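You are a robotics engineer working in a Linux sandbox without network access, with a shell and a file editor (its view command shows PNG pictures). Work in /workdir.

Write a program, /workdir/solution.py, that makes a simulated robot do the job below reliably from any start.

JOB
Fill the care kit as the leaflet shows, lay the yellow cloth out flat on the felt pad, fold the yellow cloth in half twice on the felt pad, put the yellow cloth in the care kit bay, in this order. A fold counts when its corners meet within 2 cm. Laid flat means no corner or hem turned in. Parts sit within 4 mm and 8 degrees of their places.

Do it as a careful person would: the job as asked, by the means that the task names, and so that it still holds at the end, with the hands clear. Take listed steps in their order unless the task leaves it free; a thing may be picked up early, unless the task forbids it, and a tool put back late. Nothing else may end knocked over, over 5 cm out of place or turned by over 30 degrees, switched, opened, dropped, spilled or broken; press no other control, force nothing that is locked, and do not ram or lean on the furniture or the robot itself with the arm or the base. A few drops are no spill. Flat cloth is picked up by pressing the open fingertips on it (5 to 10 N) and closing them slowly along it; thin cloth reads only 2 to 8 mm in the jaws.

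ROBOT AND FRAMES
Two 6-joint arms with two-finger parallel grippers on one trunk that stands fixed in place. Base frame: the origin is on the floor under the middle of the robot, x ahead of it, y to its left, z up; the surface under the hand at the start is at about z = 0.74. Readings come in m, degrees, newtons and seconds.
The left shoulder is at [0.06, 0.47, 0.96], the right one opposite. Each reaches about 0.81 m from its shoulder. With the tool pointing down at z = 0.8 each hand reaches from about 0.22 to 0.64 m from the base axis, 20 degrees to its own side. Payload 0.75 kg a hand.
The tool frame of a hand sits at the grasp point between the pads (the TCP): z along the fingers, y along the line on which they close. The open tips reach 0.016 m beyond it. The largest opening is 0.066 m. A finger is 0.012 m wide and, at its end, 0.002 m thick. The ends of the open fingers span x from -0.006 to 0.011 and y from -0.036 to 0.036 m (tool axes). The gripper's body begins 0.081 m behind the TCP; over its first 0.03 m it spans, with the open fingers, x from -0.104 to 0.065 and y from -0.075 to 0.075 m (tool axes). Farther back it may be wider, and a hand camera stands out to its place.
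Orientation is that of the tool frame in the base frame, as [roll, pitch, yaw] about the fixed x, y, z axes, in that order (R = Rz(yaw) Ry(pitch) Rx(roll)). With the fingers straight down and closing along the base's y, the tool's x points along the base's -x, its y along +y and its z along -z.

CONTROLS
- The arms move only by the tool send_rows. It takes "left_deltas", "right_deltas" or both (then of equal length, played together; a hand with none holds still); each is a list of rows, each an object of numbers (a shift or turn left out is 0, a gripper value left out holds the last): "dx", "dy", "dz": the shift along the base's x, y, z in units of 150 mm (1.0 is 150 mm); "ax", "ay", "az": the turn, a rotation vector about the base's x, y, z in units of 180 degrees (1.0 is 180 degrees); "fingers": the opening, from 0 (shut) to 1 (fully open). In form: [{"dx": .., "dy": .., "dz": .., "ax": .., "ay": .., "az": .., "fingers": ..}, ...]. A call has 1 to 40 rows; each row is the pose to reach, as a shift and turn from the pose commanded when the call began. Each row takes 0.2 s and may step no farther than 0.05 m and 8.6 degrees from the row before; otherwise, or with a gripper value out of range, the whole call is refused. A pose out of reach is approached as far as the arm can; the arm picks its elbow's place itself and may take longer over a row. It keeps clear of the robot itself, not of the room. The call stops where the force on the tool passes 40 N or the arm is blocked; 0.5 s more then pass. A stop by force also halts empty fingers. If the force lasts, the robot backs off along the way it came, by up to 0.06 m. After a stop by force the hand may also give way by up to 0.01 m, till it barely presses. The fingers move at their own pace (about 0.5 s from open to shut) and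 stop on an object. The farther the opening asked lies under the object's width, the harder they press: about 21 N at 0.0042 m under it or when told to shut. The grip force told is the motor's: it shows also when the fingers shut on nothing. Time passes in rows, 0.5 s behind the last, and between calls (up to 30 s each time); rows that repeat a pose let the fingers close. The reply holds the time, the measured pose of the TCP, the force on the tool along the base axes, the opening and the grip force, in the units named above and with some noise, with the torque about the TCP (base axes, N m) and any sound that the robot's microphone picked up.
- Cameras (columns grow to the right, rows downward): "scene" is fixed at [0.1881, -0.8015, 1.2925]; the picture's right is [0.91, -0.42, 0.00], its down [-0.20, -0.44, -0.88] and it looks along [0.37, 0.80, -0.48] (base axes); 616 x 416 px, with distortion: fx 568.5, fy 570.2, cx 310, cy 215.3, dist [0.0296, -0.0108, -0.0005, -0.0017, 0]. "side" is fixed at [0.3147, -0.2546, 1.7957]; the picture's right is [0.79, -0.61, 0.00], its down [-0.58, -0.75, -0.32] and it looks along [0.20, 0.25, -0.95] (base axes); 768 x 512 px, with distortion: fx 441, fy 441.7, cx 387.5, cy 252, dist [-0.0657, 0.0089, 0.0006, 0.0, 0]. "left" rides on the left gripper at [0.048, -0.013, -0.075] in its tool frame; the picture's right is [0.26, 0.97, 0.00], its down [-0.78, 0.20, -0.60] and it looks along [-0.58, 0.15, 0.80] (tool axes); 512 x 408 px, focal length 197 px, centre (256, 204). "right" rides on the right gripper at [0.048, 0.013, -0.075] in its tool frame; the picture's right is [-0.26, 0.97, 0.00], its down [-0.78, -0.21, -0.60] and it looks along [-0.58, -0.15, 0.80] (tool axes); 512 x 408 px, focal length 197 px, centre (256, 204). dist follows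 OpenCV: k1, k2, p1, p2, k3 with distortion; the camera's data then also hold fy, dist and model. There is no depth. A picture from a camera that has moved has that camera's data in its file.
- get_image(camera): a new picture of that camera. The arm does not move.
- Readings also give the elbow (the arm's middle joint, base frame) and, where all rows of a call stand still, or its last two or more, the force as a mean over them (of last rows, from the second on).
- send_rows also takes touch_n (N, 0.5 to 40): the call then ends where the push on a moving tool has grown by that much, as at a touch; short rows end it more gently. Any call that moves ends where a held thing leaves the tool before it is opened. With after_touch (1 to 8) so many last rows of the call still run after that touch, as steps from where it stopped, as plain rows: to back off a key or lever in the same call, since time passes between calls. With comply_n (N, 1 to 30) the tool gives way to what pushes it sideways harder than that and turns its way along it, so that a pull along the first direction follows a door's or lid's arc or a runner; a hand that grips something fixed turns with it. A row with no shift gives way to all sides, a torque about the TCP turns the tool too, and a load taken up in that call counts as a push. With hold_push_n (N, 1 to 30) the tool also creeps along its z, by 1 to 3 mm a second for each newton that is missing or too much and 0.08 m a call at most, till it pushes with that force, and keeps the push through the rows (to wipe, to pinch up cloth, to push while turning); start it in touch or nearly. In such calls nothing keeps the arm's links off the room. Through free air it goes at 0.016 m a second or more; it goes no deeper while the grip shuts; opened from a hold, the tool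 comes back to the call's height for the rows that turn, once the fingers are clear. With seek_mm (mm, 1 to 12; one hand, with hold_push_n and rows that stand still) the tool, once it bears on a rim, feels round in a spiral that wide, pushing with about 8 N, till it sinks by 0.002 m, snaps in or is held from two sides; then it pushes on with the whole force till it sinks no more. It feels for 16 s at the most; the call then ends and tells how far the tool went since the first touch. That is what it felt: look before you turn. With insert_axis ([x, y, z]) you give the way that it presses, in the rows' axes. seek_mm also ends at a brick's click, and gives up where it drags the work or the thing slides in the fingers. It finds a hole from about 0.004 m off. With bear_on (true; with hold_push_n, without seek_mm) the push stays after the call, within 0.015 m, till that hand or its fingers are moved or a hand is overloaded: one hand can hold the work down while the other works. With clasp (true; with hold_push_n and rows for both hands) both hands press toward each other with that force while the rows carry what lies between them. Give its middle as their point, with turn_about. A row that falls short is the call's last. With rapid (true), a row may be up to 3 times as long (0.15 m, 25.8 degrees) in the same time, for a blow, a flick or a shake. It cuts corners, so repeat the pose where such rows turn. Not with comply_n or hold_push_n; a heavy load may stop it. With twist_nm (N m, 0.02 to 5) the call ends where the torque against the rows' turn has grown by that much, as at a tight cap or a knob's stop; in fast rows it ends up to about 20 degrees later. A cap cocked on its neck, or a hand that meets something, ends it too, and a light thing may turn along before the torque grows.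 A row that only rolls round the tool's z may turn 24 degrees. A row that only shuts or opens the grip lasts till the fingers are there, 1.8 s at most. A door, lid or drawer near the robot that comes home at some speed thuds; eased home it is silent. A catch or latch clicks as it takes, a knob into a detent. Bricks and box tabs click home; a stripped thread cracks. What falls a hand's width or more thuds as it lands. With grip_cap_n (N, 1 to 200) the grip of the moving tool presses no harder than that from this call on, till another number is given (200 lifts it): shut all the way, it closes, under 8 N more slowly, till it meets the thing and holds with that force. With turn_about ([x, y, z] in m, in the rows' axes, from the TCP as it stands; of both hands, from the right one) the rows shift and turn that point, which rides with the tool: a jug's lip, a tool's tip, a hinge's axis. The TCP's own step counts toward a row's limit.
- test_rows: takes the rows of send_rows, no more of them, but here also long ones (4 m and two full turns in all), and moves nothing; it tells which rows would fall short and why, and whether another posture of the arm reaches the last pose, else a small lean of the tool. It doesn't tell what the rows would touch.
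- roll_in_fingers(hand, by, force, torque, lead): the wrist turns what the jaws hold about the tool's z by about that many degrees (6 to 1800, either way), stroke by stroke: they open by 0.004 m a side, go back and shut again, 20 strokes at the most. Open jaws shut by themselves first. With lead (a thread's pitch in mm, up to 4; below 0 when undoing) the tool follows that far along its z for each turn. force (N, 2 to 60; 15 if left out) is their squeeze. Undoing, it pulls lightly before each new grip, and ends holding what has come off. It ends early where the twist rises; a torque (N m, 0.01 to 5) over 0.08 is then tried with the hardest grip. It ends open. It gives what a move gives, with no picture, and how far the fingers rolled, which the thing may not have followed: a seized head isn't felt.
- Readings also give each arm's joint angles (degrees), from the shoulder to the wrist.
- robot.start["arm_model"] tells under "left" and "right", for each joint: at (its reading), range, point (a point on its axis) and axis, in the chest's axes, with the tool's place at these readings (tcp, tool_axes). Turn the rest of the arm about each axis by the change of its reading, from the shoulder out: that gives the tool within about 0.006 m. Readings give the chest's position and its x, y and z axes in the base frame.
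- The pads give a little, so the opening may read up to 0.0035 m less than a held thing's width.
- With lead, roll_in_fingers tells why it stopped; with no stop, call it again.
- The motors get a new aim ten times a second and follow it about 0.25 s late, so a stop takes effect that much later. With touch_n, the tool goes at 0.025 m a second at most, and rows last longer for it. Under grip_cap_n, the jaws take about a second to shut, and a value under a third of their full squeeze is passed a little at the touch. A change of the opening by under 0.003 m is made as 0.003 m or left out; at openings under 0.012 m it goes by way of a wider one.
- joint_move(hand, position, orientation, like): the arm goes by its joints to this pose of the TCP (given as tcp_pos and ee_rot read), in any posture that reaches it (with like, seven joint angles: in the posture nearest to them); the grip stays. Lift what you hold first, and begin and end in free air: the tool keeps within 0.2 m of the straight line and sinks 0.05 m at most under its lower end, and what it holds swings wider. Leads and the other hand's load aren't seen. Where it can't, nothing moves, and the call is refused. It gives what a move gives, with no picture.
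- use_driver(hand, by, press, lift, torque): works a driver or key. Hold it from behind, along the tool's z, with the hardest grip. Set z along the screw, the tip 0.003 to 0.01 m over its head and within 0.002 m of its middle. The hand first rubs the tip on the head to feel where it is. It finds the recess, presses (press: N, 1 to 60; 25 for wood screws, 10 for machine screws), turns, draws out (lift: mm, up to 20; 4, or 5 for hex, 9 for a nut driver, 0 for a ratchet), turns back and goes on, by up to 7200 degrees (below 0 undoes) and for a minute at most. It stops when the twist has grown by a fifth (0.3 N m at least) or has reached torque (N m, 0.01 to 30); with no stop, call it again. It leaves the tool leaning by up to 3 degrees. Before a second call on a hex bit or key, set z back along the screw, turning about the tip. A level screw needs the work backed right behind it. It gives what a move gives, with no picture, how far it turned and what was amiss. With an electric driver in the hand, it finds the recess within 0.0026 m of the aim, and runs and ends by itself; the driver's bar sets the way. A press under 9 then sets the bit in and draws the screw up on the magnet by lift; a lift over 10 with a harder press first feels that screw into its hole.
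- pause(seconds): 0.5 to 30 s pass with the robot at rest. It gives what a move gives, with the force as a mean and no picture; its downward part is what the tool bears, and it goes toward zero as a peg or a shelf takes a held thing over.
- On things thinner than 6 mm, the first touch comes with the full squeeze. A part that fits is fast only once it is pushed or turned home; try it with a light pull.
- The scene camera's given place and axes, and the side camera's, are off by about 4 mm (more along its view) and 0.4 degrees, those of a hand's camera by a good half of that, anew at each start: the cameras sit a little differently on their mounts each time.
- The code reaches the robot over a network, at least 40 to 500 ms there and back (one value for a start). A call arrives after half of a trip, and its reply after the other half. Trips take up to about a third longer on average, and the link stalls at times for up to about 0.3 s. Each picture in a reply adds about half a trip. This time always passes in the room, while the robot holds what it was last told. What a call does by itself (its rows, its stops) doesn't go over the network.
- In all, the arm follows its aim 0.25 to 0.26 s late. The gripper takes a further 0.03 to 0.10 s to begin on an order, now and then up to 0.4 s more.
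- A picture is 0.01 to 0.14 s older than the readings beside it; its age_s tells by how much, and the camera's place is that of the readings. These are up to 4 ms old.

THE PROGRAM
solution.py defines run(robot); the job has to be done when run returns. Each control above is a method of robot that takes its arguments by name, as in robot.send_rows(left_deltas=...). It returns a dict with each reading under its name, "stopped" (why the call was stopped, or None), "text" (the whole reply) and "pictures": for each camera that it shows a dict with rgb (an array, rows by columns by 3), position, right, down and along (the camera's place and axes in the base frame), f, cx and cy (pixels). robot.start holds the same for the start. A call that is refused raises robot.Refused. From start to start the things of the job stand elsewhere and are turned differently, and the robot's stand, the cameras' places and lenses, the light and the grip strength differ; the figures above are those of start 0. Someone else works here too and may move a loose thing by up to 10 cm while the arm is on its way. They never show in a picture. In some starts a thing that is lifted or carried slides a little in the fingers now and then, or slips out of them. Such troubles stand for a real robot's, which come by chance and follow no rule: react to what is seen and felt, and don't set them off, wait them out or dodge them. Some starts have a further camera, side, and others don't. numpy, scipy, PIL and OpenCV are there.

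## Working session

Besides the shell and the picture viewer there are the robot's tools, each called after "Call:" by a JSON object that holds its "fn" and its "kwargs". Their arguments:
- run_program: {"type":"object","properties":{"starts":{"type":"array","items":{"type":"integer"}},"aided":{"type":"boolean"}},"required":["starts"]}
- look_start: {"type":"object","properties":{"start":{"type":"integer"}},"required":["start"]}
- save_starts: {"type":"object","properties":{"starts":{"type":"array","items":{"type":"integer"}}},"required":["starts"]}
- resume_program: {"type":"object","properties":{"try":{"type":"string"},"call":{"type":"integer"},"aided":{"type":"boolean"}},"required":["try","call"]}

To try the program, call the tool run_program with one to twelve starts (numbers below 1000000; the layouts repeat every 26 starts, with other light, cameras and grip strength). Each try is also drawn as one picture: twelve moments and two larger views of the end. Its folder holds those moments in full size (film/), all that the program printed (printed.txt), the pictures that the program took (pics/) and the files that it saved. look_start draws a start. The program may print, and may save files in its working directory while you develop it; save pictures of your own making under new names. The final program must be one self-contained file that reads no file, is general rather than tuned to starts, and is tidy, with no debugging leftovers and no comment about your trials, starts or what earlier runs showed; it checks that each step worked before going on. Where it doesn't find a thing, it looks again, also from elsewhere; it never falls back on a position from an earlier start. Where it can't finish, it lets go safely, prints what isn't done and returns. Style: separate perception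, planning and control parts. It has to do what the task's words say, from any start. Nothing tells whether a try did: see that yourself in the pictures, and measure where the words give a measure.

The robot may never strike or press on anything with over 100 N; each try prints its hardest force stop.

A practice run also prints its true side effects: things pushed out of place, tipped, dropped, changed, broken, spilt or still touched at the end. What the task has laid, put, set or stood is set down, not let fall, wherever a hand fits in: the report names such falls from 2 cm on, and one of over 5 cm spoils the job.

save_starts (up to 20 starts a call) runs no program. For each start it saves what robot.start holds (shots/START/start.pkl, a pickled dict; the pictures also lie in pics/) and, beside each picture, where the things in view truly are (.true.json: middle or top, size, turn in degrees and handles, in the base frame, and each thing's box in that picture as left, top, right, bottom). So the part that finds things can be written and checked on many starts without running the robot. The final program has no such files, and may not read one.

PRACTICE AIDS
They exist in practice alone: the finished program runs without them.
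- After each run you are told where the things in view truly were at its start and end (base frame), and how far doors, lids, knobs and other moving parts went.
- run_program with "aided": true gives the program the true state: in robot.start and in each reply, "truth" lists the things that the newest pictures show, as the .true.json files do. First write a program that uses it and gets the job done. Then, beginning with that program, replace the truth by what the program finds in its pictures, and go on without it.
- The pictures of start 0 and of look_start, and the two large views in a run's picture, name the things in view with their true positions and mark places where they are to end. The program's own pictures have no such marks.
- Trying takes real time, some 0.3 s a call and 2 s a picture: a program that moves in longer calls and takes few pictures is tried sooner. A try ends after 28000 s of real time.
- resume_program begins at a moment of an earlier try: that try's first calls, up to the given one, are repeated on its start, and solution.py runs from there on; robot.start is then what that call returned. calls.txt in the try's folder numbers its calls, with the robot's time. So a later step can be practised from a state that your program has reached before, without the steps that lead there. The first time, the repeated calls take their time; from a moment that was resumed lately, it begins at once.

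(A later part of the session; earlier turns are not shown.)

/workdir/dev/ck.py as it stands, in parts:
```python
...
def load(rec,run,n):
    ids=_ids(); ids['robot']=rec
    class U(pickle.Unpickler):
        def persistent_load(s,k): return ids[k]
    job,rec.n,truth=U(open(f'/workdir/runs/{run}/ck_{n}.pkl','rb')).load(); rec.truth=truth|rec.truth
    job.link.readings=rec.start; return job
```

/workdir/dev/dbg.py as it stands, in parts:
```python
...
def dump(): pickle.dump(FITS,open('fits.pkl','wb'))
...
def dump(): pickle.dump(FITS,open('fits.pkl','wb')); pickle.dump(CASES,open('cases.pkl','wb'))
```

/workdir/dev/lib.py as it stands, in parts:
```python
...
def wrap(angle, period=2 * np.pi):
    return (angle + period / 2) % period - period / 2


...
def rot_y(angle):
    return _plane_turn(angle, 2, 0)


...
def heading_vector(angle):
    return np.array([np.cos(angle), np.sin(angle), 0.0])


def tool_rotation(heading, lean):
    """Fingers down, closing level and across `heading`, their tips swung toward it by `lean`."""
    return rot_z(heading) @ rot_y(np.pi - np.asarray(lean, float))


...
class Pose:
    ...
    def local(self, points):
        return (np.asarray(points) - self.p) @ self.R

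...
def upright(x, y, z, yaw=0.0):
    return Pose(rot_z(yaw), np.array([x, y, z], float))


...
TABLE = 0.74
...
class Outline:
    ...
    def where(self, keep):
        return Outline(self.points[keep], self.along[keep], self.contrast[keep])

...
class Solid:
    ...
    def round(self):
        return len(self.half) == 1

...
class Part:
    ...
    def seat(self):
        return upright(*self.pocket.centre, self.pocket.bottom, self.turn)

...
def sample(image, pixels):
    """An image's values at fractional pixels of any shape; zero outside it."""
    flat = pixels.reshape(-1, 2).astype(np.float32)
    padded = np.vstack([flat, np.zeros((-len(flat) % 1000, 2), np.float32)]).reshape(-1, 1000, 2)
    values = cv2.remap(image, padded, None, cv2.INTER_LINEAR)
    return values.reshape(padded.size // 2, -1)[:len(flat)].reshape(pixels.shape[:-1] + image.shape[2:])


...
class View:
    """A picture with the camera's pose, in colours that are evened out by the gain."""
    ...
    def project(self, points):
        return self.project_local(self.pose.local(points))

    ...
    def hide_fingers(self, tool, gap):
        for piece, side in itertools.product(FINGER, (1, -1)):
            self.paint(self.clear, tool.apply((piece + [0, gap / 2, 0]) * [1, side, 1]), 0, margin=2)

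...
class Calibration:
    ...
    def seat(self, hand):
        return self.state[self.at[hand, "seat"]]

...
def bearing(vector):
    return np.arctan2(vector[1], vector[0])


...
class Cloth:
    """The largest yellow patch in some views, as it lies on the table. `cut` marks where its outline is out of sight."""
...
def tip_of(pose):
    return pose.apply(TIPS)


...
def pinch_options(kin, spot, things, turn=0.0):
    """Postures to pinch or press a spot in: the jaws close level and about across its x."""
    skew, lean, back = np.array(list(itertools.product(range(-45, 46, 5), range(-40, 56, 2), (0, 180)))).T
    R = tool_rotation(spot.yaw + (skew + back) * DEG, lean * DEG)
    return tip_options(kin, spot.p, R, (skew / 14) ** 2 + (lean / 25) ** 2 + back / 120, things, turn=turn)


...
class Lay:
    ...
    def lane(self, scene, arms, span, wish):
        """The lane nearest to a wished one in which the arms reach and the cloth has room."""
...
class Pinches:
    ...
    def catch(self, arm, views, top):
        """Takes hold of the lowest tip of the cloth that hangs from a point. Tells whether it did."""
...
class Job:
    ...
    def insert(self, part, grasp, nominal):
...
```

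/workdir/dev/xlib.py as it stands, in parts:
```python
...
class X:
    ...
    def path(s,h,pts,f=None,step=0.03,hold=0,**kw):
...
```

View /workdir/view/a.png

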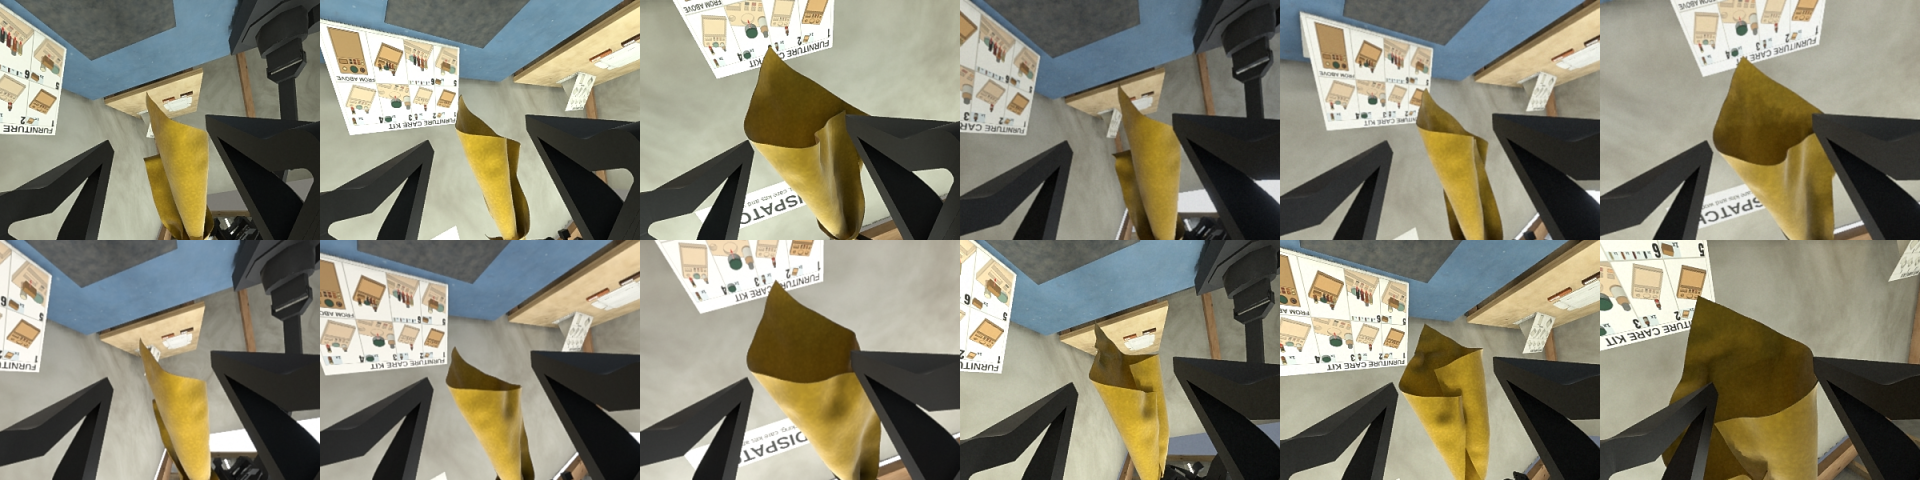

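```bash
cd /workdir; cat dev/common.py; sed -n 330,470p dev/src/c_perception.py
```

```text
import pickle, json, numpy as np, cv2, glob, os
def load(s):
    return pickle.load(open(f'/workdir/shots/{s}/start.pkl','rb'))
def truth(s):
    d={}
    for f in glob.glob(f'/workdir/shots/{s}/pics/*.true.json'):
        for t in json.load(open(f))['things']: d[t['name']]=t
    return d
def save(name,rgb): cv2.imwrite(f'/workdir/view/{name}.png',cv2.cvtColor(np.ascontiguousarray(rgb),cv2.COLOR_RGB2BGR))
def sheet(ims,cols,size=None):
    if size: ims=[cv2.resize(i,size,interpolation=cv2.INTER_AREA) for i in ims]
    h=max(i.shape[0] for i in ims); w=max(i.shape[1] for i in ims)
    rows=(len(ims)+cols-1)//cols
    out=np.zeros((rows*h,cols*w,3),np.uint8)
    for k,i in enumerate(ims):
        if i.ndim==2: i=np.dstack([i]*3)
        out[(k//cols)*h:(k//cols)*h+i.shape[0],(k%cols)*w:(k%cols)*w+i.shape[1]]=i
    return out
        return upright(x, y, TABLE, yaw)

    def loosen(self, key, spread, kept=1.0):
        at = self.at[key]
        self.state[at] *= kept
        self.doubt[at] *= kept
        self.doubt[:, at] *= kept
        self.doubt[at, at] += np.diag(np.square(spread))

    def place(self, name, pose):
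        self.loosen(name, self.LOOSE, kept=0)
        self.state[self.at[name]] = pose.yaw, pose.p[0], pose.p[1]

    def moved(self, hand, angle):
        kept = np.exp(-angle / (40 * DEG))
        self.loosen((hand, "play"), self.SPREADS["play"] * np.sqrt(1 - kept ** 2), kept)

    def effects(self, eye, pose, landmark=None):
        """How each unknown moves a thing in the sight of a hand's camera; without a landmark, the hand itself."""
        axes, points, R, _ = eye.kin.chain(eye.posture)
        J = np.zeros((6, len(self.state)))
        J[:, self.at[eye.hand, "seat"]] = -freedom(pose, R.T, R.T, pivot=eye.camera.p)
        if landmark:
            joints = -np.vstack([axes.T, np.cross(axes, pose.p - points).T])
            J[:, self.at[eye.hand, "offsets"]] = J[:, self.at[eye.hand, "play"]] = joints
            J[:, self.at[landmark]] = sliding(pose, 1, 1)
        return J

    def basis(self, J):
        return np.linalg.cholesky(J @ self.doubt @ J.T + 1e-12 * np.eye(6))

    def learn(self, J, step, doubt=None):
        gain = self.doubt @ np.linalg.solve(self.basis(J), J).T
        self.state += gain @ step
        if doubt is not None:
            self.doubt -= gain @ (np.eye(6) - doubt) @ gain.T


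class Hand:
    """Where a hand and its camera truly are, by its readings and the calibration."""

    def __init__(self, link, hand, calibration):
        start = link.robot.start
        self.link, self.hand, self.calibration = link, hand, calibration
        self.kin = Kinematics(start["arm_model"][hand], np.array(start["chest position"]))
        self.mount = self._read_pose().inverse() @ camera_pose(start["pictures"][hand])
        self.gain, self.seated = None, False
        self.last_look = self.joints

    def _read_pose(self):
        readings = self.link.readings
        rotation = Rotation.from_euler("xyz", readings[self.hand + "_ee_rot"], degrees=True)
        return Pose(rotation.as_matrix(), np.array(readings[self.hand + "_tcp_pos"]))

    @property
    def joints(self):
        """The joint readings, sharpened by the finer reading of the tool's place."""
        q = np.array(self.link.readings[self.hand + "_joint angles"])[Kinematics.JOINTS] * DEG
        weights = np.repeat([1 / (0.1 * DEG), 1 / 0.00015], 3)
        A = np.vstack([self.kin.jacobian(q) * weights[:, None], np.eye(6) / (0.04 * DEG)])
        b = np.r_[self.kin.forward(q).step_to(self._read_pose()) * weights, np.zeros(6)]
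        return q + np.linalg.lstsq(A, b, rcond=None)[0]

    @property
    def offsets(self):
        return self.calibration.offsets(self.hand)

    @property
    def posture(self):
        return self.joints + self.offsets

    @property
    def pose(self):
        return self.kin.forward(self.posture)

    @property
    def seat(self):
        return self.mount.nudged(self.calibration.seat(self.hand))

    @property
    def camera(self):
        return self.pose @ self.seat

    @property
    def gap(self):
        return self.link.readings[self.hand + "_finger_gap"]

    def look(self):
        picture = self.link.picture(self.hand)
        self.calibration.moved(self.hand, np.abs(self.joints - self.last_look).max())
        self.last_look = self.joints
        if self.gain is None:
            self.gain = table_gain(picture["rgb"])
        view = View(picture, self.camera, self.gain)
        view.hide_fingers(self.pose, self.gap)
        return view

    def register_fingers(self, view):
        """Finds the camera's seat from a picture of the open fingers. Tells whether they were made out."""
        mirror = [1, np.sign(self.mount.p[1]), 1]
        outline = Outline.join([Outline.of_lines(edge * mirror, 0.001) for edge in FINGER_EDGES])
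        view.clear[:] = 1
        for last in (False, True):
            J = self.calibration.effects(self, self.pose)
            fit = fit_outline(view, outline, self.pose, self.calibration.basis(J), noise=1.2)
            if fit.support > 0.7:
                self.calibration.learn(J, fit.step, fit.doubt if last else None)
                view.pose = self.camera
        view.hide_fingers(self.pose, self.gap)
        return fit.support > 0.7

    def register(self, view, name, others):
        """Corrects the calibration, and the view's pose with it, by a landmark.

        Tells whether that was where it should be, or None if too little of it is in sight."""
        before, found = self.calibration.state.copy(), None
        J = self.calibration.effects(self, self.calibration.landmark(name), name)
        rough = np.linalg.norm(self.calibration.basis(J)[3:]) > 0.006
        for stage in ("colours", "outline", "last")[0 if rough else 2:]:
            thing = Thing(SHAPES[name], self.calibration.landmark(name))
            J = self.calibration.effects(self, thing.pose, name)
            basis, (outline, share) = self.calibration.basis(J), visible_outline(view, thing, others)
            if len(outline.points) < 50 or share < (0.4 if rough or name == "pad" else 0):
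                break
            if stage == "colours":
                step = climb(lambda R, p, _: colour_match(view, thing.shape, R, p, 3)[0], thing.pose, 1.5 * basis) * 1.5
            elif stage == "outline":
                step = fit_edges(view, outline, thing.pose, basis, seek_edges(view, outline, thing.pose, basis / 2) / 2).step
            else:
                fit = fit_outline(view, outline, thing.pose, basis)
                step, found = fit.step, fit.support > (0.78 if rough else 0.68) and fit.step @ fit.step < 50
                LOG(f"   reg {self.hand} {name} r{int(rough)} sup {fit.support:.2f} n {fit.count} chi {step @ step:.1f}") if not found or step @ step > 10 or fit.support < .8 else 0
            self.calibration.learn(J, step, fit.doubt if found else None)
            view.pose = self.camera
        if not found:
            self.calibration.state = before
            view.pose = self.camera
        return found


def LOG(*words):
```

```bash
cd /workdir; cat > dev/off.py <<'E'
"""offline views of a logged run (development only)"""
import sys; sys.path.insert(0,'/workdir/dev')
import pickle,glob,numpy as np,lib,ck
from lib import *
class Fake:
    Refused=Exception
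    def __init__(s,start): s.start=start; s.truth={}; s.n=0
def job(run,n=None):
    D=pickle.load(open(f'/workdir/runs/{run}/log.pkl','rb'))
    ns=sorted(int(f.split('_')[-1][:-4]) for f in glob.glob(f'/workdir/runs/{run}/ck_*.pkl'))
    k=ns[-1] if n is None else ([m for m in ns if m<=n] or ns[:1])[-1]
    return ck.load(Fake(D['start']),run,k),D['log']
def view(J,e):
    J.link.readings=e['read']; arm=J.left if e['cam']=='left' else J.right
    v=View(e['pic'],arm.camera,arm.gain); v.hide_fingers(arm.pose,arm.gap); return v
def K(e): return np.array(e['truth']['yellow cloth']['own_corners'])
E
cat > /tmp/t1.py <<'E'
import sys; sys.path.insert(0,'/workdir/dev')
from off import *
import os
lib.LOG=lambda *a:None
cases=[]
for r in sorted(glob.glob('/workdir/runs/096*')):
    run=os.path.basename(r); J,L=job(run,30)
    C=[e for e in L if e['tag']=='catch_lowest' and e['cam']=='right']
    i=0
    while i+2<len(C):
        if C[i+2]['n']-C[i]['n']<12: cases.append((run,C[i]['n'],[view(J,e) for e in C[i:i+3]],K(C[i+2]))); i+=3
        else: i+=1
pickle.dump(cases,open('/tmp/catch.pkl','wb')); print(len(cases))
E
python /tmp/t1.py
cat > /tmp/t2.py <<'E'
import sys; sys.path.insert(0,'/workdir/dev')
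from off import *
cases=pickle.load(open('/tmp/catch.pkl','rb'))
top=np.array([0.46,0.12,TABLE+.6])
across = np.arange(-0.1, 0.1, 0.003)
grid = top + np.stack(np.meshgrid(across, across, np.arange(-0.42, -0.08, 0.003)), -1).reshape(-1, 3)
def low(views,off,thr,dil):
    s=[]
    for v in views:
        y=((v.rgb[...,1]-v.rgb[...,2])/(v.rgb[...,1]+off)>thr).astype(np.uint8)
        y=cv2.morphologyEx(y,cv2.MORPH_OPEN,np.ones((2,2)))
        if dil: y=cv2.dilate(y,np.ones((dil,dil)))
        s.append(sample(np.dstack([v.clear,y.astype(np.float32)]),v.project(grid)))
    s=np.array(s); clear,yellow=s[...,0]>.99,s[...,1]>.5
    hull=grid[(yellow|~clear).all(0)&(clear.sum(0)>1)]
    return hull[np.argsort(hull[:,2])[:5]].mean(0) if len(hull)>200 else np.full(3,np.nan)
for par in ((60,.33,0),(15,.42,0),(15,.42,3),(15,.42,5),(15,.5,5),(15,.36,3)):
  for nv in (2,3):
    d=np.array([low(v[:nv],*par)-k[np.argmin(k[:,2])] for _,_,v,k in cases])*1000
    print(par,nv,'horiz',np.nanpercentile(np.hypot(d[:,0],d[:,1]),[50,75,90]).round(),'z',np.nanpercentile(d[:,2],[10,25,50,75,90]).round())
E
python /tmp/t2.py
```

```text
43
(60, 0.33, 0) 2 horiz [20. 40. 74.] z [ 2.  8. 19. 35. 40.]
(60, 0.33, 0) 3 horiz [15. 28. 58.] z [ 6. 10. 21. 36. 40.]
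(15, 0.42, 0) 2 horiz [18. 32. 64.] z [ 2.  4. 15. 19. 30.]
(15, 0.42, 0) 3 horiz [14. 25. 47.] z [ 4.  8. 17. 22. 33.]
(15, 0.42, 3) 2 horiz [19. 35. 65.] z [-1.  2. 12. 18. 27.]
(15, 0.42, 3) 3 horiz [14. 21. 48.] z [ 3.  5. 14. 20. 29.]
(15, 0.42, 5) 2 horiz [22. 43. 64.] z [-4. -1. 10. 15. 23.]
(15, 0.42, 5) 3 horiz [16. 24. 50.] z [ 1.  2. 13. 18. 28.]
(15, 0.5, 5) 2 horiz [24. 53. 75.] z [-2.  3. 17. 34. 43.]
(15, 0.5, 5) 3 horiz [21. 36. 59.] z [ 4. 12. 23. 37. 47.]
(15, 0.36, 3) 2 horiz [18. 30. 40.] z [-2.  0.  6. 11. 20.]
(15, 0.36, 3) 3 horiz [13. 18. 27.] z [ 1.  3. 10. 12. 23.]
```

```bash
cd /workdir; sed -i 's/^for par in .*/for par in ((15,.36,0),(15,.32,0),(15,.32,3),(15,.28,0),(0,.42,0),(0,.38,3),(60,.22,0),(60,.22,3)):/; s/\[10,25,50,75,90\]/[0,10,25,50,75,90,100]/' /tmp/t2.py; python /tmp/t2.py
```

```text
(15, 0.36, 0) 2 horiz [19. 27. 40.] z [-34.   0.   3.   9.  14.  24.  52.]
(15, 0.36, 0) 3 horiz [13. 18. 24.] z [-33.   3.   5.  12.  16.  26.  52.]
(15, 0.32, 0) 2 horiz [17. 29. 39.] z [-34.  -4.   3.   7.  12.  18.  33.]
(15, 0.32, 0) 3 horiz [11. 16. 21.] z [-33.   3.   4.   8.  13.  18.  33.]
(15, 0.32, 3) 2 horiz [21. 36. 42.] z [-37.  -9.  -2.   2.   9.  16.  30.]
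(15, 0.32, 3) 3 horiz [10. 16. 25.] z [-35.   1.   2.   7.  10.  16.  30.]
(15, 0.28, 0) 2 horiz [ 58. 108. 133.] z [-57. -34. -29. -17.  -1.   9.  16.]
(15, 0.28, 0) 3 horiz [ 14.  41. 115.] z [-48. -31. -12.   4.   8.  12.  20.]
(0, 0.42, 0) 2 horiz [17. 30. 41.] z [-34.  -5.   3.   7.  14.  23.  52.]
(0, 0.42, 0) 3 horiz [13. 20. 31.] z [-33.   3.   5.  12.  17.  28.  52.]
(0, 0.38, 3) 2 horiz [ 22.  47. 123.] z [-38. -19.  -3.   2.   9.  17.  32.]
(0, 0.38, 3) 3 horiz [12. 19. 31.] z [-35.  -3.   2.   8.  11.  19.  32.]
(60, 0.22, 0) 2 horiz [15. 24. 41.] z [-34.  -5.   1.   6.   9.  14.  22.]
(60, 0.22, 0) 3 horiz [11. 15. 20.] z [-33.   2.   4.   7.  11.  15.  22.]
(60, 0.22, 3) 2 horiz [20. 35. 88.] z [-41. -24.  -3.   2.   6.  12.  19.]
(60, 0.22, 3) 3 horiz [10. 16. 27.] z [-100.   -3.    2.    5.    8.   13.   20.]/tmp/t2.py:10: RuntimeWarning: divide by zero encountered in divide
  y=((v.rgb[...,1]-v.rgb[...,2])/(v.rgb[...,1]+off)>thr).astype(np.uint8)
/tmp/t2.py:10: RuntimeWarning: invalid value encountered in divide
  y=((v.rgb[...,1]-v.rgb[...,2])/(v.rgb[...,1]+off)>thr).astype(np.uint8)
```

```bash
cd /workdir; grep -n -B6 -A6 "force on the tool" runs/096_start1/log.txt | cut -c1-220 | head -40; sed -n 158,172p runs/096_start1/calls.txt | cut -c1-250
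```

```text
56-lane [0.344 0.117 0.743] 0 0.8
57-ck 145
58-shape 0.908 [1.05 0.98] 0.88 [1.4, 0.6, inf, 0.5] (0.9, [[0, 0, 0], [-10, 248, -7], [-258, 288, -7], [-256, 35, 11]], [248, 251, 254, 259, 326, 387])
59-  choose 0.1 [[56.0, 63.0, 43.0, -4.0, 69.0, 38.0], [37.0, 33.0, 105.0, 0.0, 43.0, -4.0]]
60-  pinch right 2.3 [-24, 2, -28] [-3.0, 3.0, 1.0] gap 0.0025
61-  pinch left 0.4 [-17, 13, -17] [1.0, 2.0, 1.0] gap 0.0
62:  STOPPED stopped in row 8 (left hand): the force on the tool passed its limit a
63:  STOPPED stopped in row 3 (left hand): the force on the tool passed its limit a
64:  STOPPED stopped in row 2 (left hand): the force on the tool passed its limit a
65:  STOPPED stopped in row 2 (left hand): the force on the tool passed its limit a
66-  pinch left 0.6 [-3, 19, -19] [-13.0, 11.0, -0.0] gap 0.0031
67-lane [0.304 0.157 0.743] 0 0.1
68-  stretch 0.1825 0.0202
69-  stretch 0.2027 0.0159
70-  stretch 0.2185 0.0121
71-  span 0.223
158 266.7 s joint_move
159 266.8 s get_image
160 268.8 s send_rows
161 269.8 s send_rows
162 272.4 s send_rows
163 273.8 s send_rows
164 274.9 s send_rows
165 275.9 s joint_move
166 275.9 s get_image
167 278.1 s send_rows
168 279.3 s send_rows
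169 280.2 s send_rows
170 282.3 s send_rows
171 283.4 s send_rows
172 284.5 s send_rows
```

```bash
cd /workdir; grep -hE "^shape (0\.(8|9)|1\.)|  slide" runs/096*/log.txt | sed -E 's/\[\[0, 0, 0\].*\]\], //' | uniq | cut -c1-150; sed -n 470,602p dev/src/c_perception.py
```

```text
shape 0.908 [1.05 0.98] 0.88 [1.4, 0.6, inf, 0.5] (0.9, [248, 251, 254, 259, 326, 387])
shape 0.936 [1.01 0.99] 0.94 [0.5, 0.4, 0.6, 0.3] (0.95, [258, 261, 272, 273, 364, 388])
  slide [0.517 0.224 0.743] [0.648 0.255 0.743] -7
shape 0.908 [1.01 0.99] 0.91 [0.5, 0.6, 0.6, 0.6] (0.91, [214, 262, 268, 270, 324, 388])
  slide [0.623 0.217 0.744] [0.651 0.231 0.743] -8
shape 0.902 [1.03 0.99] 0.89 [0.9, 0.7, 2.0, 0.4] (0.9, [209, 258, 266, 273, 315, 390])
shape 0.903 [1.03 0.98] 0.89 [0.8, 0.6, inf, 0.5] (0.9, [209, 258, 266, 273, 315, 390])
shape 0.904 [1.03 0.98] 0.89 [0.9, 0.6, inf, 0.6] (0.9, [209, 258, 266, 273, 315, 390])
shape 0.904 [1.03 0.98] 0.89 [0.8, 0.7, inf, 0.5] (0.9, [209, 258, 266, 273, 315, 390])
shape 0.903 [1.03 0.98] 0.89 [0.9, 0.6, inf, 0.4] (0.9, [209, 258, 266, 273, 315, 390])
shape 0.902 [1.03 0.98] 0.89 [0.9, 0.5, inf, 0.5] (0.9, [209, 258, 266, 273, 315, 390])
shape 0.904 [1.03 0.98] 0.89 [0.8, 0.8, inf, 0.6] (0.9, [209, 258, 266, 273, 315, 390])
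shape 0.904 [1.03 0.98] 0.89 [0.8, 0.6, inf, 0.6] (0.9, [209, 258, 266, 273, 315, 390])
shape 0.801 [0.97 1.  ] 0.83 [1.6, 1.0, 1.6, 0.3] (0.8, [130, 256, 261, 268, 312, 326])
shape 0.848 [0.98 0.95] 0.91 [0.4, inf, 0.6, 1.5] (0.85, [230, 234, 254, 264, 315, 377])
shape 0.97 [1. 1.] 0.97 [0.4, 0.7, 2.6, 0.7] (0.97, [258, 259, 266, 266, 360, 381])
shape 0.924 [1.05 1.01] 0.87 [1.2, 0.7, 0.8, 0.3] (0.92, [249, 259, 265, 271, 351, 386])
shape 0.983 [0.99 1.01] 0.98 [0.5, 0.4, 0.5, 0.7] (0.99, [266, 272, 273, 274, 382, 385])
  slide [0.576 0.159 0.744] [0.628 0.184 0.743] -1
shape 0.988 [1.   1.01] 0.98 [0.7, 0.6, 0.4, 0.5] (0.98, [266, 268, 271, 276, 378, 386])
  slide [0.62  0.174 0.744] [0.629 0.189 0.743] -6
shape 0.988 [1.01 1.  ] 0.98 [0.7, 0.5, 0.5, 0.4] (0.98, [265, 266, 272, 275, 377, 385])
  slide [0.644 0.128 0.744] [0.651 0.138 0.743] -5
shape 0.988 [1.01 1.01] 0.97 [0.7, 0.6, 0.4, 0.6] (0.98, [265, 266, 270, 277, 377, 385])
shape 0.811 [0.96 1.02] 0.83 [0.9, 1.0, 4.1, 0.5] (0.8, [166, 253, 268, 269, 305, 362])
shape 0.945 [1.   1.01] 0.93 [1.5, 0.6, 0.7, 0.2] (0.95, [251, 258, 272, 277, 362, 385])
  slide [0.518 0.238 0.743] [0.638 0.268 0.743] -2
shape 0.982 [1.01 1.01] 0.96 [1.1, 0.5, 0.8, 0.3] (0.98, [262, 270, 273, 278, 383, 383])
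  slide [0.622 0.268 0.744] [0.633 0.278 0.743] -3
shape 0.982 [1.01 1.02] 0.96 [1.2, 0.7, 0.7, 0.3] (0.98, [261, 271, 273, 278, 383, 383])
shape 0.982 [1.   1.01] 0.97 [0.8, 1.4, 0.7, 0.5] (0.99, [266, 274, 274, 276, 385, 386])
  slide [0.543 0.23  0.743] [0.635 0.28  0.743] -6
shape 0.998 [1.01 1.01] 0.98 [0.6, 1.0, 0.4, 0.6] (0.99, [269, 271, 275, 277, 386, 386])
  slide [0.649 0.233 0.744] [0.656 0.246 0.743] -7
shape 0.994 [1.01 1.01] 0.97 [0.7, 1.1, 0.4, 0.5] (0.99, [268, 270, 275, 277, 385, 386])
  slide [0.648 0.218 0.744] [0.654 0.23  0.743] -7
shape 0.983 [1.02 0.99] 0.97 [0.5, 0.8, 0.6, 0.5] (0.98, [266, 268, 272, 275, 381, 383])
shape 0.869 [0.98 0.98] 0.91 [0.5, 0.8, 0.9, 1.6] (0.87, [243, 247, 252, 270, 336, 378])
def LOG(*words):
    print(*words, file=open("log.txt", "a"))


class Scene:
    """Where the things are believed to be. `riders` are the parts in the tray, with their poses in its frame."""

    LANDMARKS = ("tray", "pad")
    GROUNDS = ("tray", "pad", "stick block")

    def __init__(self, link, calibration):
        self.link, self.calibration = link, calibration
        self.things, self.riders = {}, {}
        self.table_edge = None

    def others(self, *names):
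        return [thing for name, thing in self.things.items() if name not in names]

    def put(self, name, pose):
        self.things[name] = Thing(SHAPES[name], pose)

    def ground(self, points):
        """The points dropped onto the table, the pad or the floor of the bay."""
        height = TABLE
        for name, area, level in (("pad", PAD.solids[0], FELT), ("tray", BAY, TABLE + BAY.bottom)):
            within = np.abs(self.things[name].pose.local(points)[..., :2] - area.centre) < area.half
            height = np.where(within.all(-1), level, height)
        return np.concatenate([points[..., :2], height[..., None]], -1)

    def from_pad_edge(self, points):
        beyond = np.abs(self.things["pad"].pose.local(points)[..., :2]) - PAD.solids[0].half
        return np.abs(beyond.max(-1))

    def _follow_landmarks(self):
        for name in self.things.keys() & self.LANDMARKS:
            self.put(name, self.calibration.landmark(name))
        for name, pose in self.riders.items():
            self.put(name, self.things["tray"].pose @ pose)

    def _expect(self, views, name, covered=True):
        covers = [thing for other, thing in self.things.items() if other not in (name, *self.GROUNDS)]
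        for view in views:
            view.expect([self.things[ground] for ground in self.GROUNDS if ground != name and ground in self.things],
                        covers if covered else [])

    def fixed_view(self):
        picture = self.link.picture("scene")
        return View(picture, camera_pose(picture), table_gain(picture["rgb"]))

    def look(self, hand, held=None):
        """A picture from a hand, its pose corrected by the landmarks in it."""
        view = hand.look()
        if not hand.seated and hand.gap > OPENING - 0.002:
            hand.seated = hand.register_fingers(view)
        load = [Thing(held.shape, hand.pose @ held.pose)] if held else []
        clear, view.registered = view.clear, {}
        cloth = cv2.morphologyEx((view.yellowness() > 0.3).astype(np.uint8), cv2.MORPH_OPEN, np.ones((7, 7)))
        view.clear = clear * (1 - cv2.dilate(cloth, np.ones((13, 13))))
        for name in self.LANDMARKS:
            if name in self.things:
                self._expect([view], name)
                view.registered[name] = hand.register(view, name, self.others(name) + load)
        view.clear = clear
        self._follow_landmarks()
        return view

    def find_landmark(self, name, hand, view):
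        """Looks for the tray or the pad anywhere in a hand's view. Tells whether it was found."""
        views = [view, self.fixed_view()]
        self._expect(views, name)
        pose = search(views, SHAPES[name], [STANDING], np.arange(-60, 91, 30) * DEG).pose
        for turn in (0, np.pi, np.pi / 2):
            self.calibration.place(name, pose @ upright(0, 0, 0, turn))
            if hand.register(view, name, self.others(name)):
                self.put(name, pose)
                self._follow_landmarks()
                return True
        return False

    def find(self, name, views):
        """Looks for a loose thing anywhere, standing or lying. Tells whether it was found."""
        self.things.pop(name, None)
        self.riders.pop(name, None)
        shape = SHAPES[name]
        self._expect(views, name)
        rests = [LEAFLET_REST if shape is LEAFLET else STANDING]
        turns = [0] if shape.round or shape is LEAFLET else np.arange(0, 180, 30) * DEG
        found = [search(views, shape, rests, turns)]
        support = [colour_support(views, found[0])]
        LOG(f"   find {name} {found[0].pose.p.round(3)} {np.round(support[0], 1).tolist()}")
        if support[0][0] > 2 and support[0][1] > 150:
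            self.things[name] = found[0]
        return name in self.things

    def find_sticks(self, views):
        """Tells the sticks that are not in the tray apart, in the holes of their block."""
        block = self.things["stick block"].pose
        sticks = [part for part in PARTS if part.swatch and part.name not in self.riders]
        self._expect(views, None, covered=False)
        holes = block.apply(STICK_HOLES)
        scores = np.array([colour_score(views, stick.shape, block.R[None], holes) for stick in sticks])
        for row, hole in zip(*linear_sum_assignment(-scores)):
            self.things.pop(sticks[row].name, None)
            LOG(f"   stick {sticks[row].name} {scores[row].round(1)}")
            if scores[row, hole] > -1:
                self.put(sticks[row].name, Pose(block.R, holes[hole]))

    def refine(self, name, view):
        """Fits a thing anew to a close view. Tells whether it was there."""
        thing, others = self.things[name], self.others(name)
        self._expect([view], name, covered=False)
        turn = 1e-4 if thing.shape.round and thing.pose.R[2, 2] ** 2 > 0.5 else 3 * DEG
        basis = freedom(thing.pose, [UP * turn], np.diag([0.003, 0.003, 0.0003]), thing.middle)
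        fits = [fit_outline(view, visible_outline(view, start, others)[0], start.pose, basis)
                for start in (thing, fit_colours([view], thing, basis[:, :3] * 1.5))]
        fit = max(fits, key=lambda fit: fit.support)
        evidence, pixels = colour_support([view], Thing(thing.shape, fit.pose))
        LOG(f"   refine {[(round(float(f.support), 2), ((f.pose.p - thing.pose.p) * 1000).round(1).tolist()) for f in fits]} n {fit.count} col {evidence:.1f} {pixels:.0f}")
        if evidence < 0.8 or fit.support < 0.3:
            return False
        self.put(name, fit.pose)
        return True

    def fit_held(self, tool, view, held):
        """How a part sits in the fingers, or None if it isn't made out there."""
        x, y, z = tool.R.T
        pose, fits = tool @ held.pose, []
        for turn, shift in ((1 * DEG, 0.001), (5 * DEG, 0.004)):
            basis = freedom(pose, [y * turn, x * 0.6 * DEG, z * 0.6 * DEG], [x * shift, z * shift, y * 0.0005], tool.apply(PADS))
            fits.append(fit_outline(view, visible_outline(view, Thing(held.shape, pose))[0], pose, basis, noise=1.5))
        LOG(f"   held {[(round(float(f.support), 2), (held.pose.step_to(tool.inverse() @ f.pose) * [57, 57, 57, 1000, 1000, 1000]).round(1).tolist()) for f in fits]} n {fits[0].count}")
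        fit = fits[int(fits[1].support > fits[0].support + 0.08)]
        return Thing(held.shape, tool.inverse() @ fit.pose) if fit.support > 0.2 else None
```

```bash
cd /workdir; cat > /tmp/t3.py <<'E'
import sys; sys.path.insert(0,'/workdir/dev')
from off import *
J,L=job('096_start2',192)
e=[e for e in L if e['tag']=='lower_corners'][0]
v0=view(J,e); arm=J.left; seat=arm.seat
print(seat.p,arm.gap)
def score(tip,R,pts):
    tool=Pose(R,tip-R@TIPS); cam=tool@seat
    v=v0; v.pose=cam
    px=v.project(pts); d=sample(D,px)*(cam.local(pts)[:,2]>.02)
    # occlusion by the sheet: ray crossing plane x=tip.x-.04 below tip.z+.015 within |y|<.15
    t=(tip[0]-.04-pts[:,0])/(cam.p[0]-pts[:,0]); c=pts+(cam.p-pts)*t[:,None]
    hid=(t>0)&(t<1)&(c[:,2]<tip[2]+.012)&(np.abs(c[:,1])<.15)
    return np.where(hid,0,d).min()
D=cv2.distanceTransform(v0.clear.astype(np.uint8),cv2.DIST_L2,3)
ring=lambda c:np.array([[c[0]+dx,c[1]+dy,0] for dx in(-.035,0,.03) for dy in(-.03,0,.03)])
for tip in ([.11,.1,.065],[.11,.1,.1],[.13,.1,.09],[.09,.1,.09]):
  for name,pts in (('both',np.vstack([ring([0,.14]),ring([0,-.14])])),('left',ring([0,.14])),('right',ring([0,-.14]))):
    res=[]
    for yaw in range(-120,-9,10):
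        for lean in range(-40,41,10):
            for tilt in range(-20,41,10):
                s=score(np.array(tip),rot_y(tilt*DEG)@tool_rotation(yaw*DEG,lean*DEG),pts)
                res.append((round(min(s,60)-.1*abs(yaw+45)-.15*abs(lean)-.15*abs(tilt),1),round(s),yaw,lean,tilt))
    print(tip,name,sorted(res)[::-1][:3])
E
python /tmp/t3.py
```

```text
[ 0.0450652  -0.01412848 -0.07402584] 0.0024
[0.11, 0.1, 0.065] both [(np.float32(-0.5), 0, -40, 0, 0), (np.float32(-0.5), 0, -50, 0, 0), (np.float32(-1.5), 0, -30, 0, 0)]
[0.11, 0.1, 0.065] left [(np.float32(17.3), 26, -100, -20, 0), (np.float32(15.4), 25, -80, -30, 10), (np.float32(15.0), 25, -80, -40, 0)]
[0.11, 0.1, 0.065] right [(np.float32(27.6), 40, -50, 40, 40), (np.float32(26.5), 37, -40, 30, 40), (np.float32(25.7), 37, -50, 40, 30)]
[0.11, 0.1, 0.1] both [(np.float32(-0.5), 0, -40, 0, 0), (np.float32(-0.5), 0, -50, 0, 0), (np.float32(-1.5), 0, -30, 0, 0)]
[0.11, 0.1, 0.1] left [(np.float32(18.1), 26, -80, -30, 0), (np.float32(15.4), 24, -100, -20, 0), (np.float32(13.6), 25, -80, -40, -10)]
[0.11, 0.1, 0.1] right [(np.float32(33.8), 43, -60, 40, 10), (np.float32(32.6), 45, -50, 40, 40), (np.float32(29.3), 40, -40, 30, 40)]
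[0.13, 0.1, 0.09] both [(np.float32(-0.5), 0, -40, 0, 0), (np.float32(-0.5), 0, -50, 0, 0), (np.float32(-1.5), 0, -30, 0, 0)]
[0.13, 0.1, 0.09] left [(np.float32(23.9), 33, -80, -30, 10), (np.float32(20.6), 30, -90, -30, 0), (np.float32(19.3), 28, -100, -20, 0)]
[0.13, 0.1, 0.09] right [(np.float32(32.8), 43, -60, 40, 20), (np.float32(31.4), 43, -60, 40, 30), (np.float32(28.8), 38, -50, 30, 30)]
[0.09, 0.1, 0.09] both [(np.float32(-0.5), 0, -40, 0, 0), (np.float32(-0.5), 0, -50, 0, 0), (np.float32(-1.5), 0, -30, 0, 0)]
[0.09, 0.1, 0.09] left [(np.float32(14.0), 24, -100, -20, -10), (np.float32(12.6), 23, -90, -30, -10), (np.float32(9.4), 20, -80, -40, -10)]
[0.09, 0.1, 0.09] right [(np.float32(33.7), 43, -50, 40, 20), (np.float32(27.9), 39, -50, 40, 30), (np.float32(27.2), 37, -40, 30, 30)]
```

```bash
cd /workdir; cat > /tmp/t4.py <<'E'
import sys,os,re; sys.path.insert(0,'/workdir/dev')
from off import *
lib.LOG=lambda *a:None
J,L=job('096_start2',192)
kin=J.right.kin
for D in (0,20,40,55,70,90):
    print(D,[ (d,round(float(min(pinch_options(kin,nip(kin.shoulder*[1,1,0]+heading_vector(65*DEG)*d+UP*TABLE,(65-D)*DEG),[])[1],default=99)),1)) for d in (.6,.63,.66,.68,.70,.72,.735)])
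for r in sorted(glob.glob('/workdir/runs/096*')):
    run=os.path.basename(r); J,L=job(run,30); txt=open(r+'/log.txt').read()
    for m in re.finditer(r'\[(\d+)\] t=\d+ take_neighbour\n(?:.*\n)*?  span (\S+)\nlane \[(.*?)\] (\S+)',txt):
        n=int(m[1]); es=[e for e in L if e['n']>n and e['cam']=='right' and e['tag']=='take_neighbour' and e['n']<n+22]
        if not es: continue
        c=Cloth([view(J,es[0])],J.scene); lane=upright(*map(float,m[3].split()),float(m[4])*DEG)
        J.link.readings=es[0]['read']; held=tip_of(J.left.pose)
        for k in c.corners:
            if k.flaw<1 and np.linalg.norm(K(es[0])-k.point,axis=1).min()<.012:
                print(run[9:],n,'span',m[2],'lane',m[3][:12],m[4],'local',(lane.local(k.point)[:2]*1000).round(),'inw',round(bearing(k.inward)/DEG-float(m[4])),'held',round(np.linalg.norm(k.point-held),3),round(wrap(bearing(held-k.point)-bearing(k.inward))/DEG),k.lengths.round(2),'reach',np.linalg.norm((k.point+.05*k.inward-kin.shoulder)[:2]).round(3))
E
python /tmp/t4.py
```

```text
0 [(0.6, 0.1), (0.63, 0.3), (0.66, 0.8), (0.68, 1.3), (0.7, 1.9), (0.72, 3.2), (0.735, 99.0)]
20 [(0.6, 0.1), (0.63, 0.4), (0.66, 1.0), (0.68, 1.6), (0.7, 2.6), (0.72, 4.7), (0.735, 99.0)]
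40 [(0.6, 0.1), (0.63, 0.7), (0.66, 1.6), (0.68, 2.6), (0.7, 4.4), (0.72, 8.8), (0.735, 99.0)]
55 [(0.6, 0.3), (0.63, 1.2), (0.66, 3.0), (0.68, 4.8), (0.7, 7.9), (0.72, 14.5), (0.735, 99.0)]
70 [(0.6, 0.7), (0.63, 2.6), (0.66, 5.8), (0.68, 9.0), (0.7, 13.6), (0.72, 99.0), (0.735, 99.0)]
90 [(0.6, 2.4), (0.63, 6.9), (0.66, 13.0), (0.68, 99.0), (0.7, 99.0), (0.72, 99.0), (0.735, 99.0)]
0 120 span 0.146 lane 0.369 0.071  45 local [-23. 136.] inw -41 held 0.273 27 [0.23 0.23] reach 0.672
0 266 span 0.185 lane 0.369 0.07   45 local [ 15. 125.] inw -48 held 0.228 40 [0.2  0.29] reach 0.696
1 66 span 0.344 lane 0.374 0.018  45 local [ 126. -133.] inw 79 held 0.326 -10 [0.09 0.12] reach 0.703
10 66 span 0.198 lane 0.355 0.078  45 local [  6. 134.] inw -51 held 0.24 43 [0.21 0.3 ] reach 0.691
11 130 span 0.21 lane 0.377 0.062  45 local [ 13. 162.] inw -54 held 0.239 40 [0.26 0.3 ] reach 0.698
11 317 span 0.22 lane 0.377 0.062  45 local [ 12. 138.] inw -52 held 0.233 45 [0.2  0.28] reach 0.69
12 81 span 0.181 lane 0.369 0.067  44 local [52. 46.] inw -16 held 0.196 30 [0.1  0.15] reach 0.725
12 140 span 0.203 lane 0.369 0.066  45 local [227. 129.] inw -59 held 0.041 -3 [0.04 0.03] reach 0.885
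12 183 span 0.247 lane 0.369 0.066  45 local [  6. 101.] inw -36 held 0.239 41 [0.18 0.3 ] reach 0.684
14 157 span 0.239 lane 0.361 0.069  45 local [ 91. 190.] inw -78 held 0.169 53 [0.05 0.18] reach 0.761
14 157 span 0.239 lane 0.361 0.069  45 local [120. -84.] inw 25 held 0.238 34 [0.1  0.09] reach 0.766
14 258 span 0.186 lane 0.361 0.079  45 local [  9. 166.] inw -59 held 0.244 42 [0.18 0.3 ] reach 0.703
15 75 span 0.196 lane 0.375 0.019  45 local [  6. 157.] inw -56 held 0.243 42 [0.24 0.29] reach 0.648
2 121 span 0.24 lane 0.362 0.071  46 local [  1. 168.] inw -54 held 0.246 42 [0.25 0.3 ] reach 0.692
4 127 span 0.184 lane 0.356 0.078  44 local [ -3. 127.] inw -51 held 0.245 44 [0.21 0.3 ] reach 0.68
7 172 span 0.185 lane 0.376 0.013  45 local [-11. -92.] inw 69 held 0.31 -32 [0.07 0.07] reach 0.577
7 172 span 0.185 lane 0.376 0.013  45 local [ 13. 150.] inw -61 held 0.235 46 [0.26 0.1 ] reach 0.643
8 108 span 0.209 lane 0.354 0.075  44 local [ 83. -71.] inw 7 held 0.239 41 [0.11 0.08] reach 0.733
```

```bash
cd /workdir; cat > /tmp/t5.py <<'E'
import pickle,glob,numpy as np
for r in sorted(glob.glob('/workdir/runs/096*')):
    L=pickle.load(open(r+'/log.pkl','rb'))['log']; last={}
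    for e in L:
        for k,t in e['truth'].items():
            if 'cloth' in k: continue
            p=np.array(t.get('top') or t.get('centre'))
            if k in last and np.linalg.norm(p-last[k][0])>.003: print(r[-7:],k,last[k][1:],e['n'],e['tag'],((p-last[k][0])*1000).round())
            last[k]=(p,e['n'],e['tag'])
E
python /tmp/t5.py | grep -v pocket | head -30; grep -A12 "^\[46\]" runs/096_start2/log.txt | cut -c1-150
```

```text
_start2 care kit tray (143, 'put_down') 149 put_down [ 0. 11.  0.]
_start2 care kit bay (143, 'put_down') 149 put_down [ 0. 16.  0.]
[46] t=82 take_apex
lane [0.321 0.232 0.743] 0 0.1
  stretch 0.2413 0.0176
  stretch 0.2589 0.0129
  span 0.264
lane [0.321 0.242 0.743] 0 0.0
   reg left tray r0 sup 0.78 n 64 chi 0.4
  choose 2.1 [[37.0, 27.0, 119.0, -26.0, 23.0, -119.0]]
  pinch left 0.5 [22, -1, -13] [4.0, 1.0, 4.0] gap 0.0032
[67] t=124 take_neighbour
lane [0.362 0.082 0.743] 45 0.5
  stretch 0.1655 0.0132
  span 0.171
```

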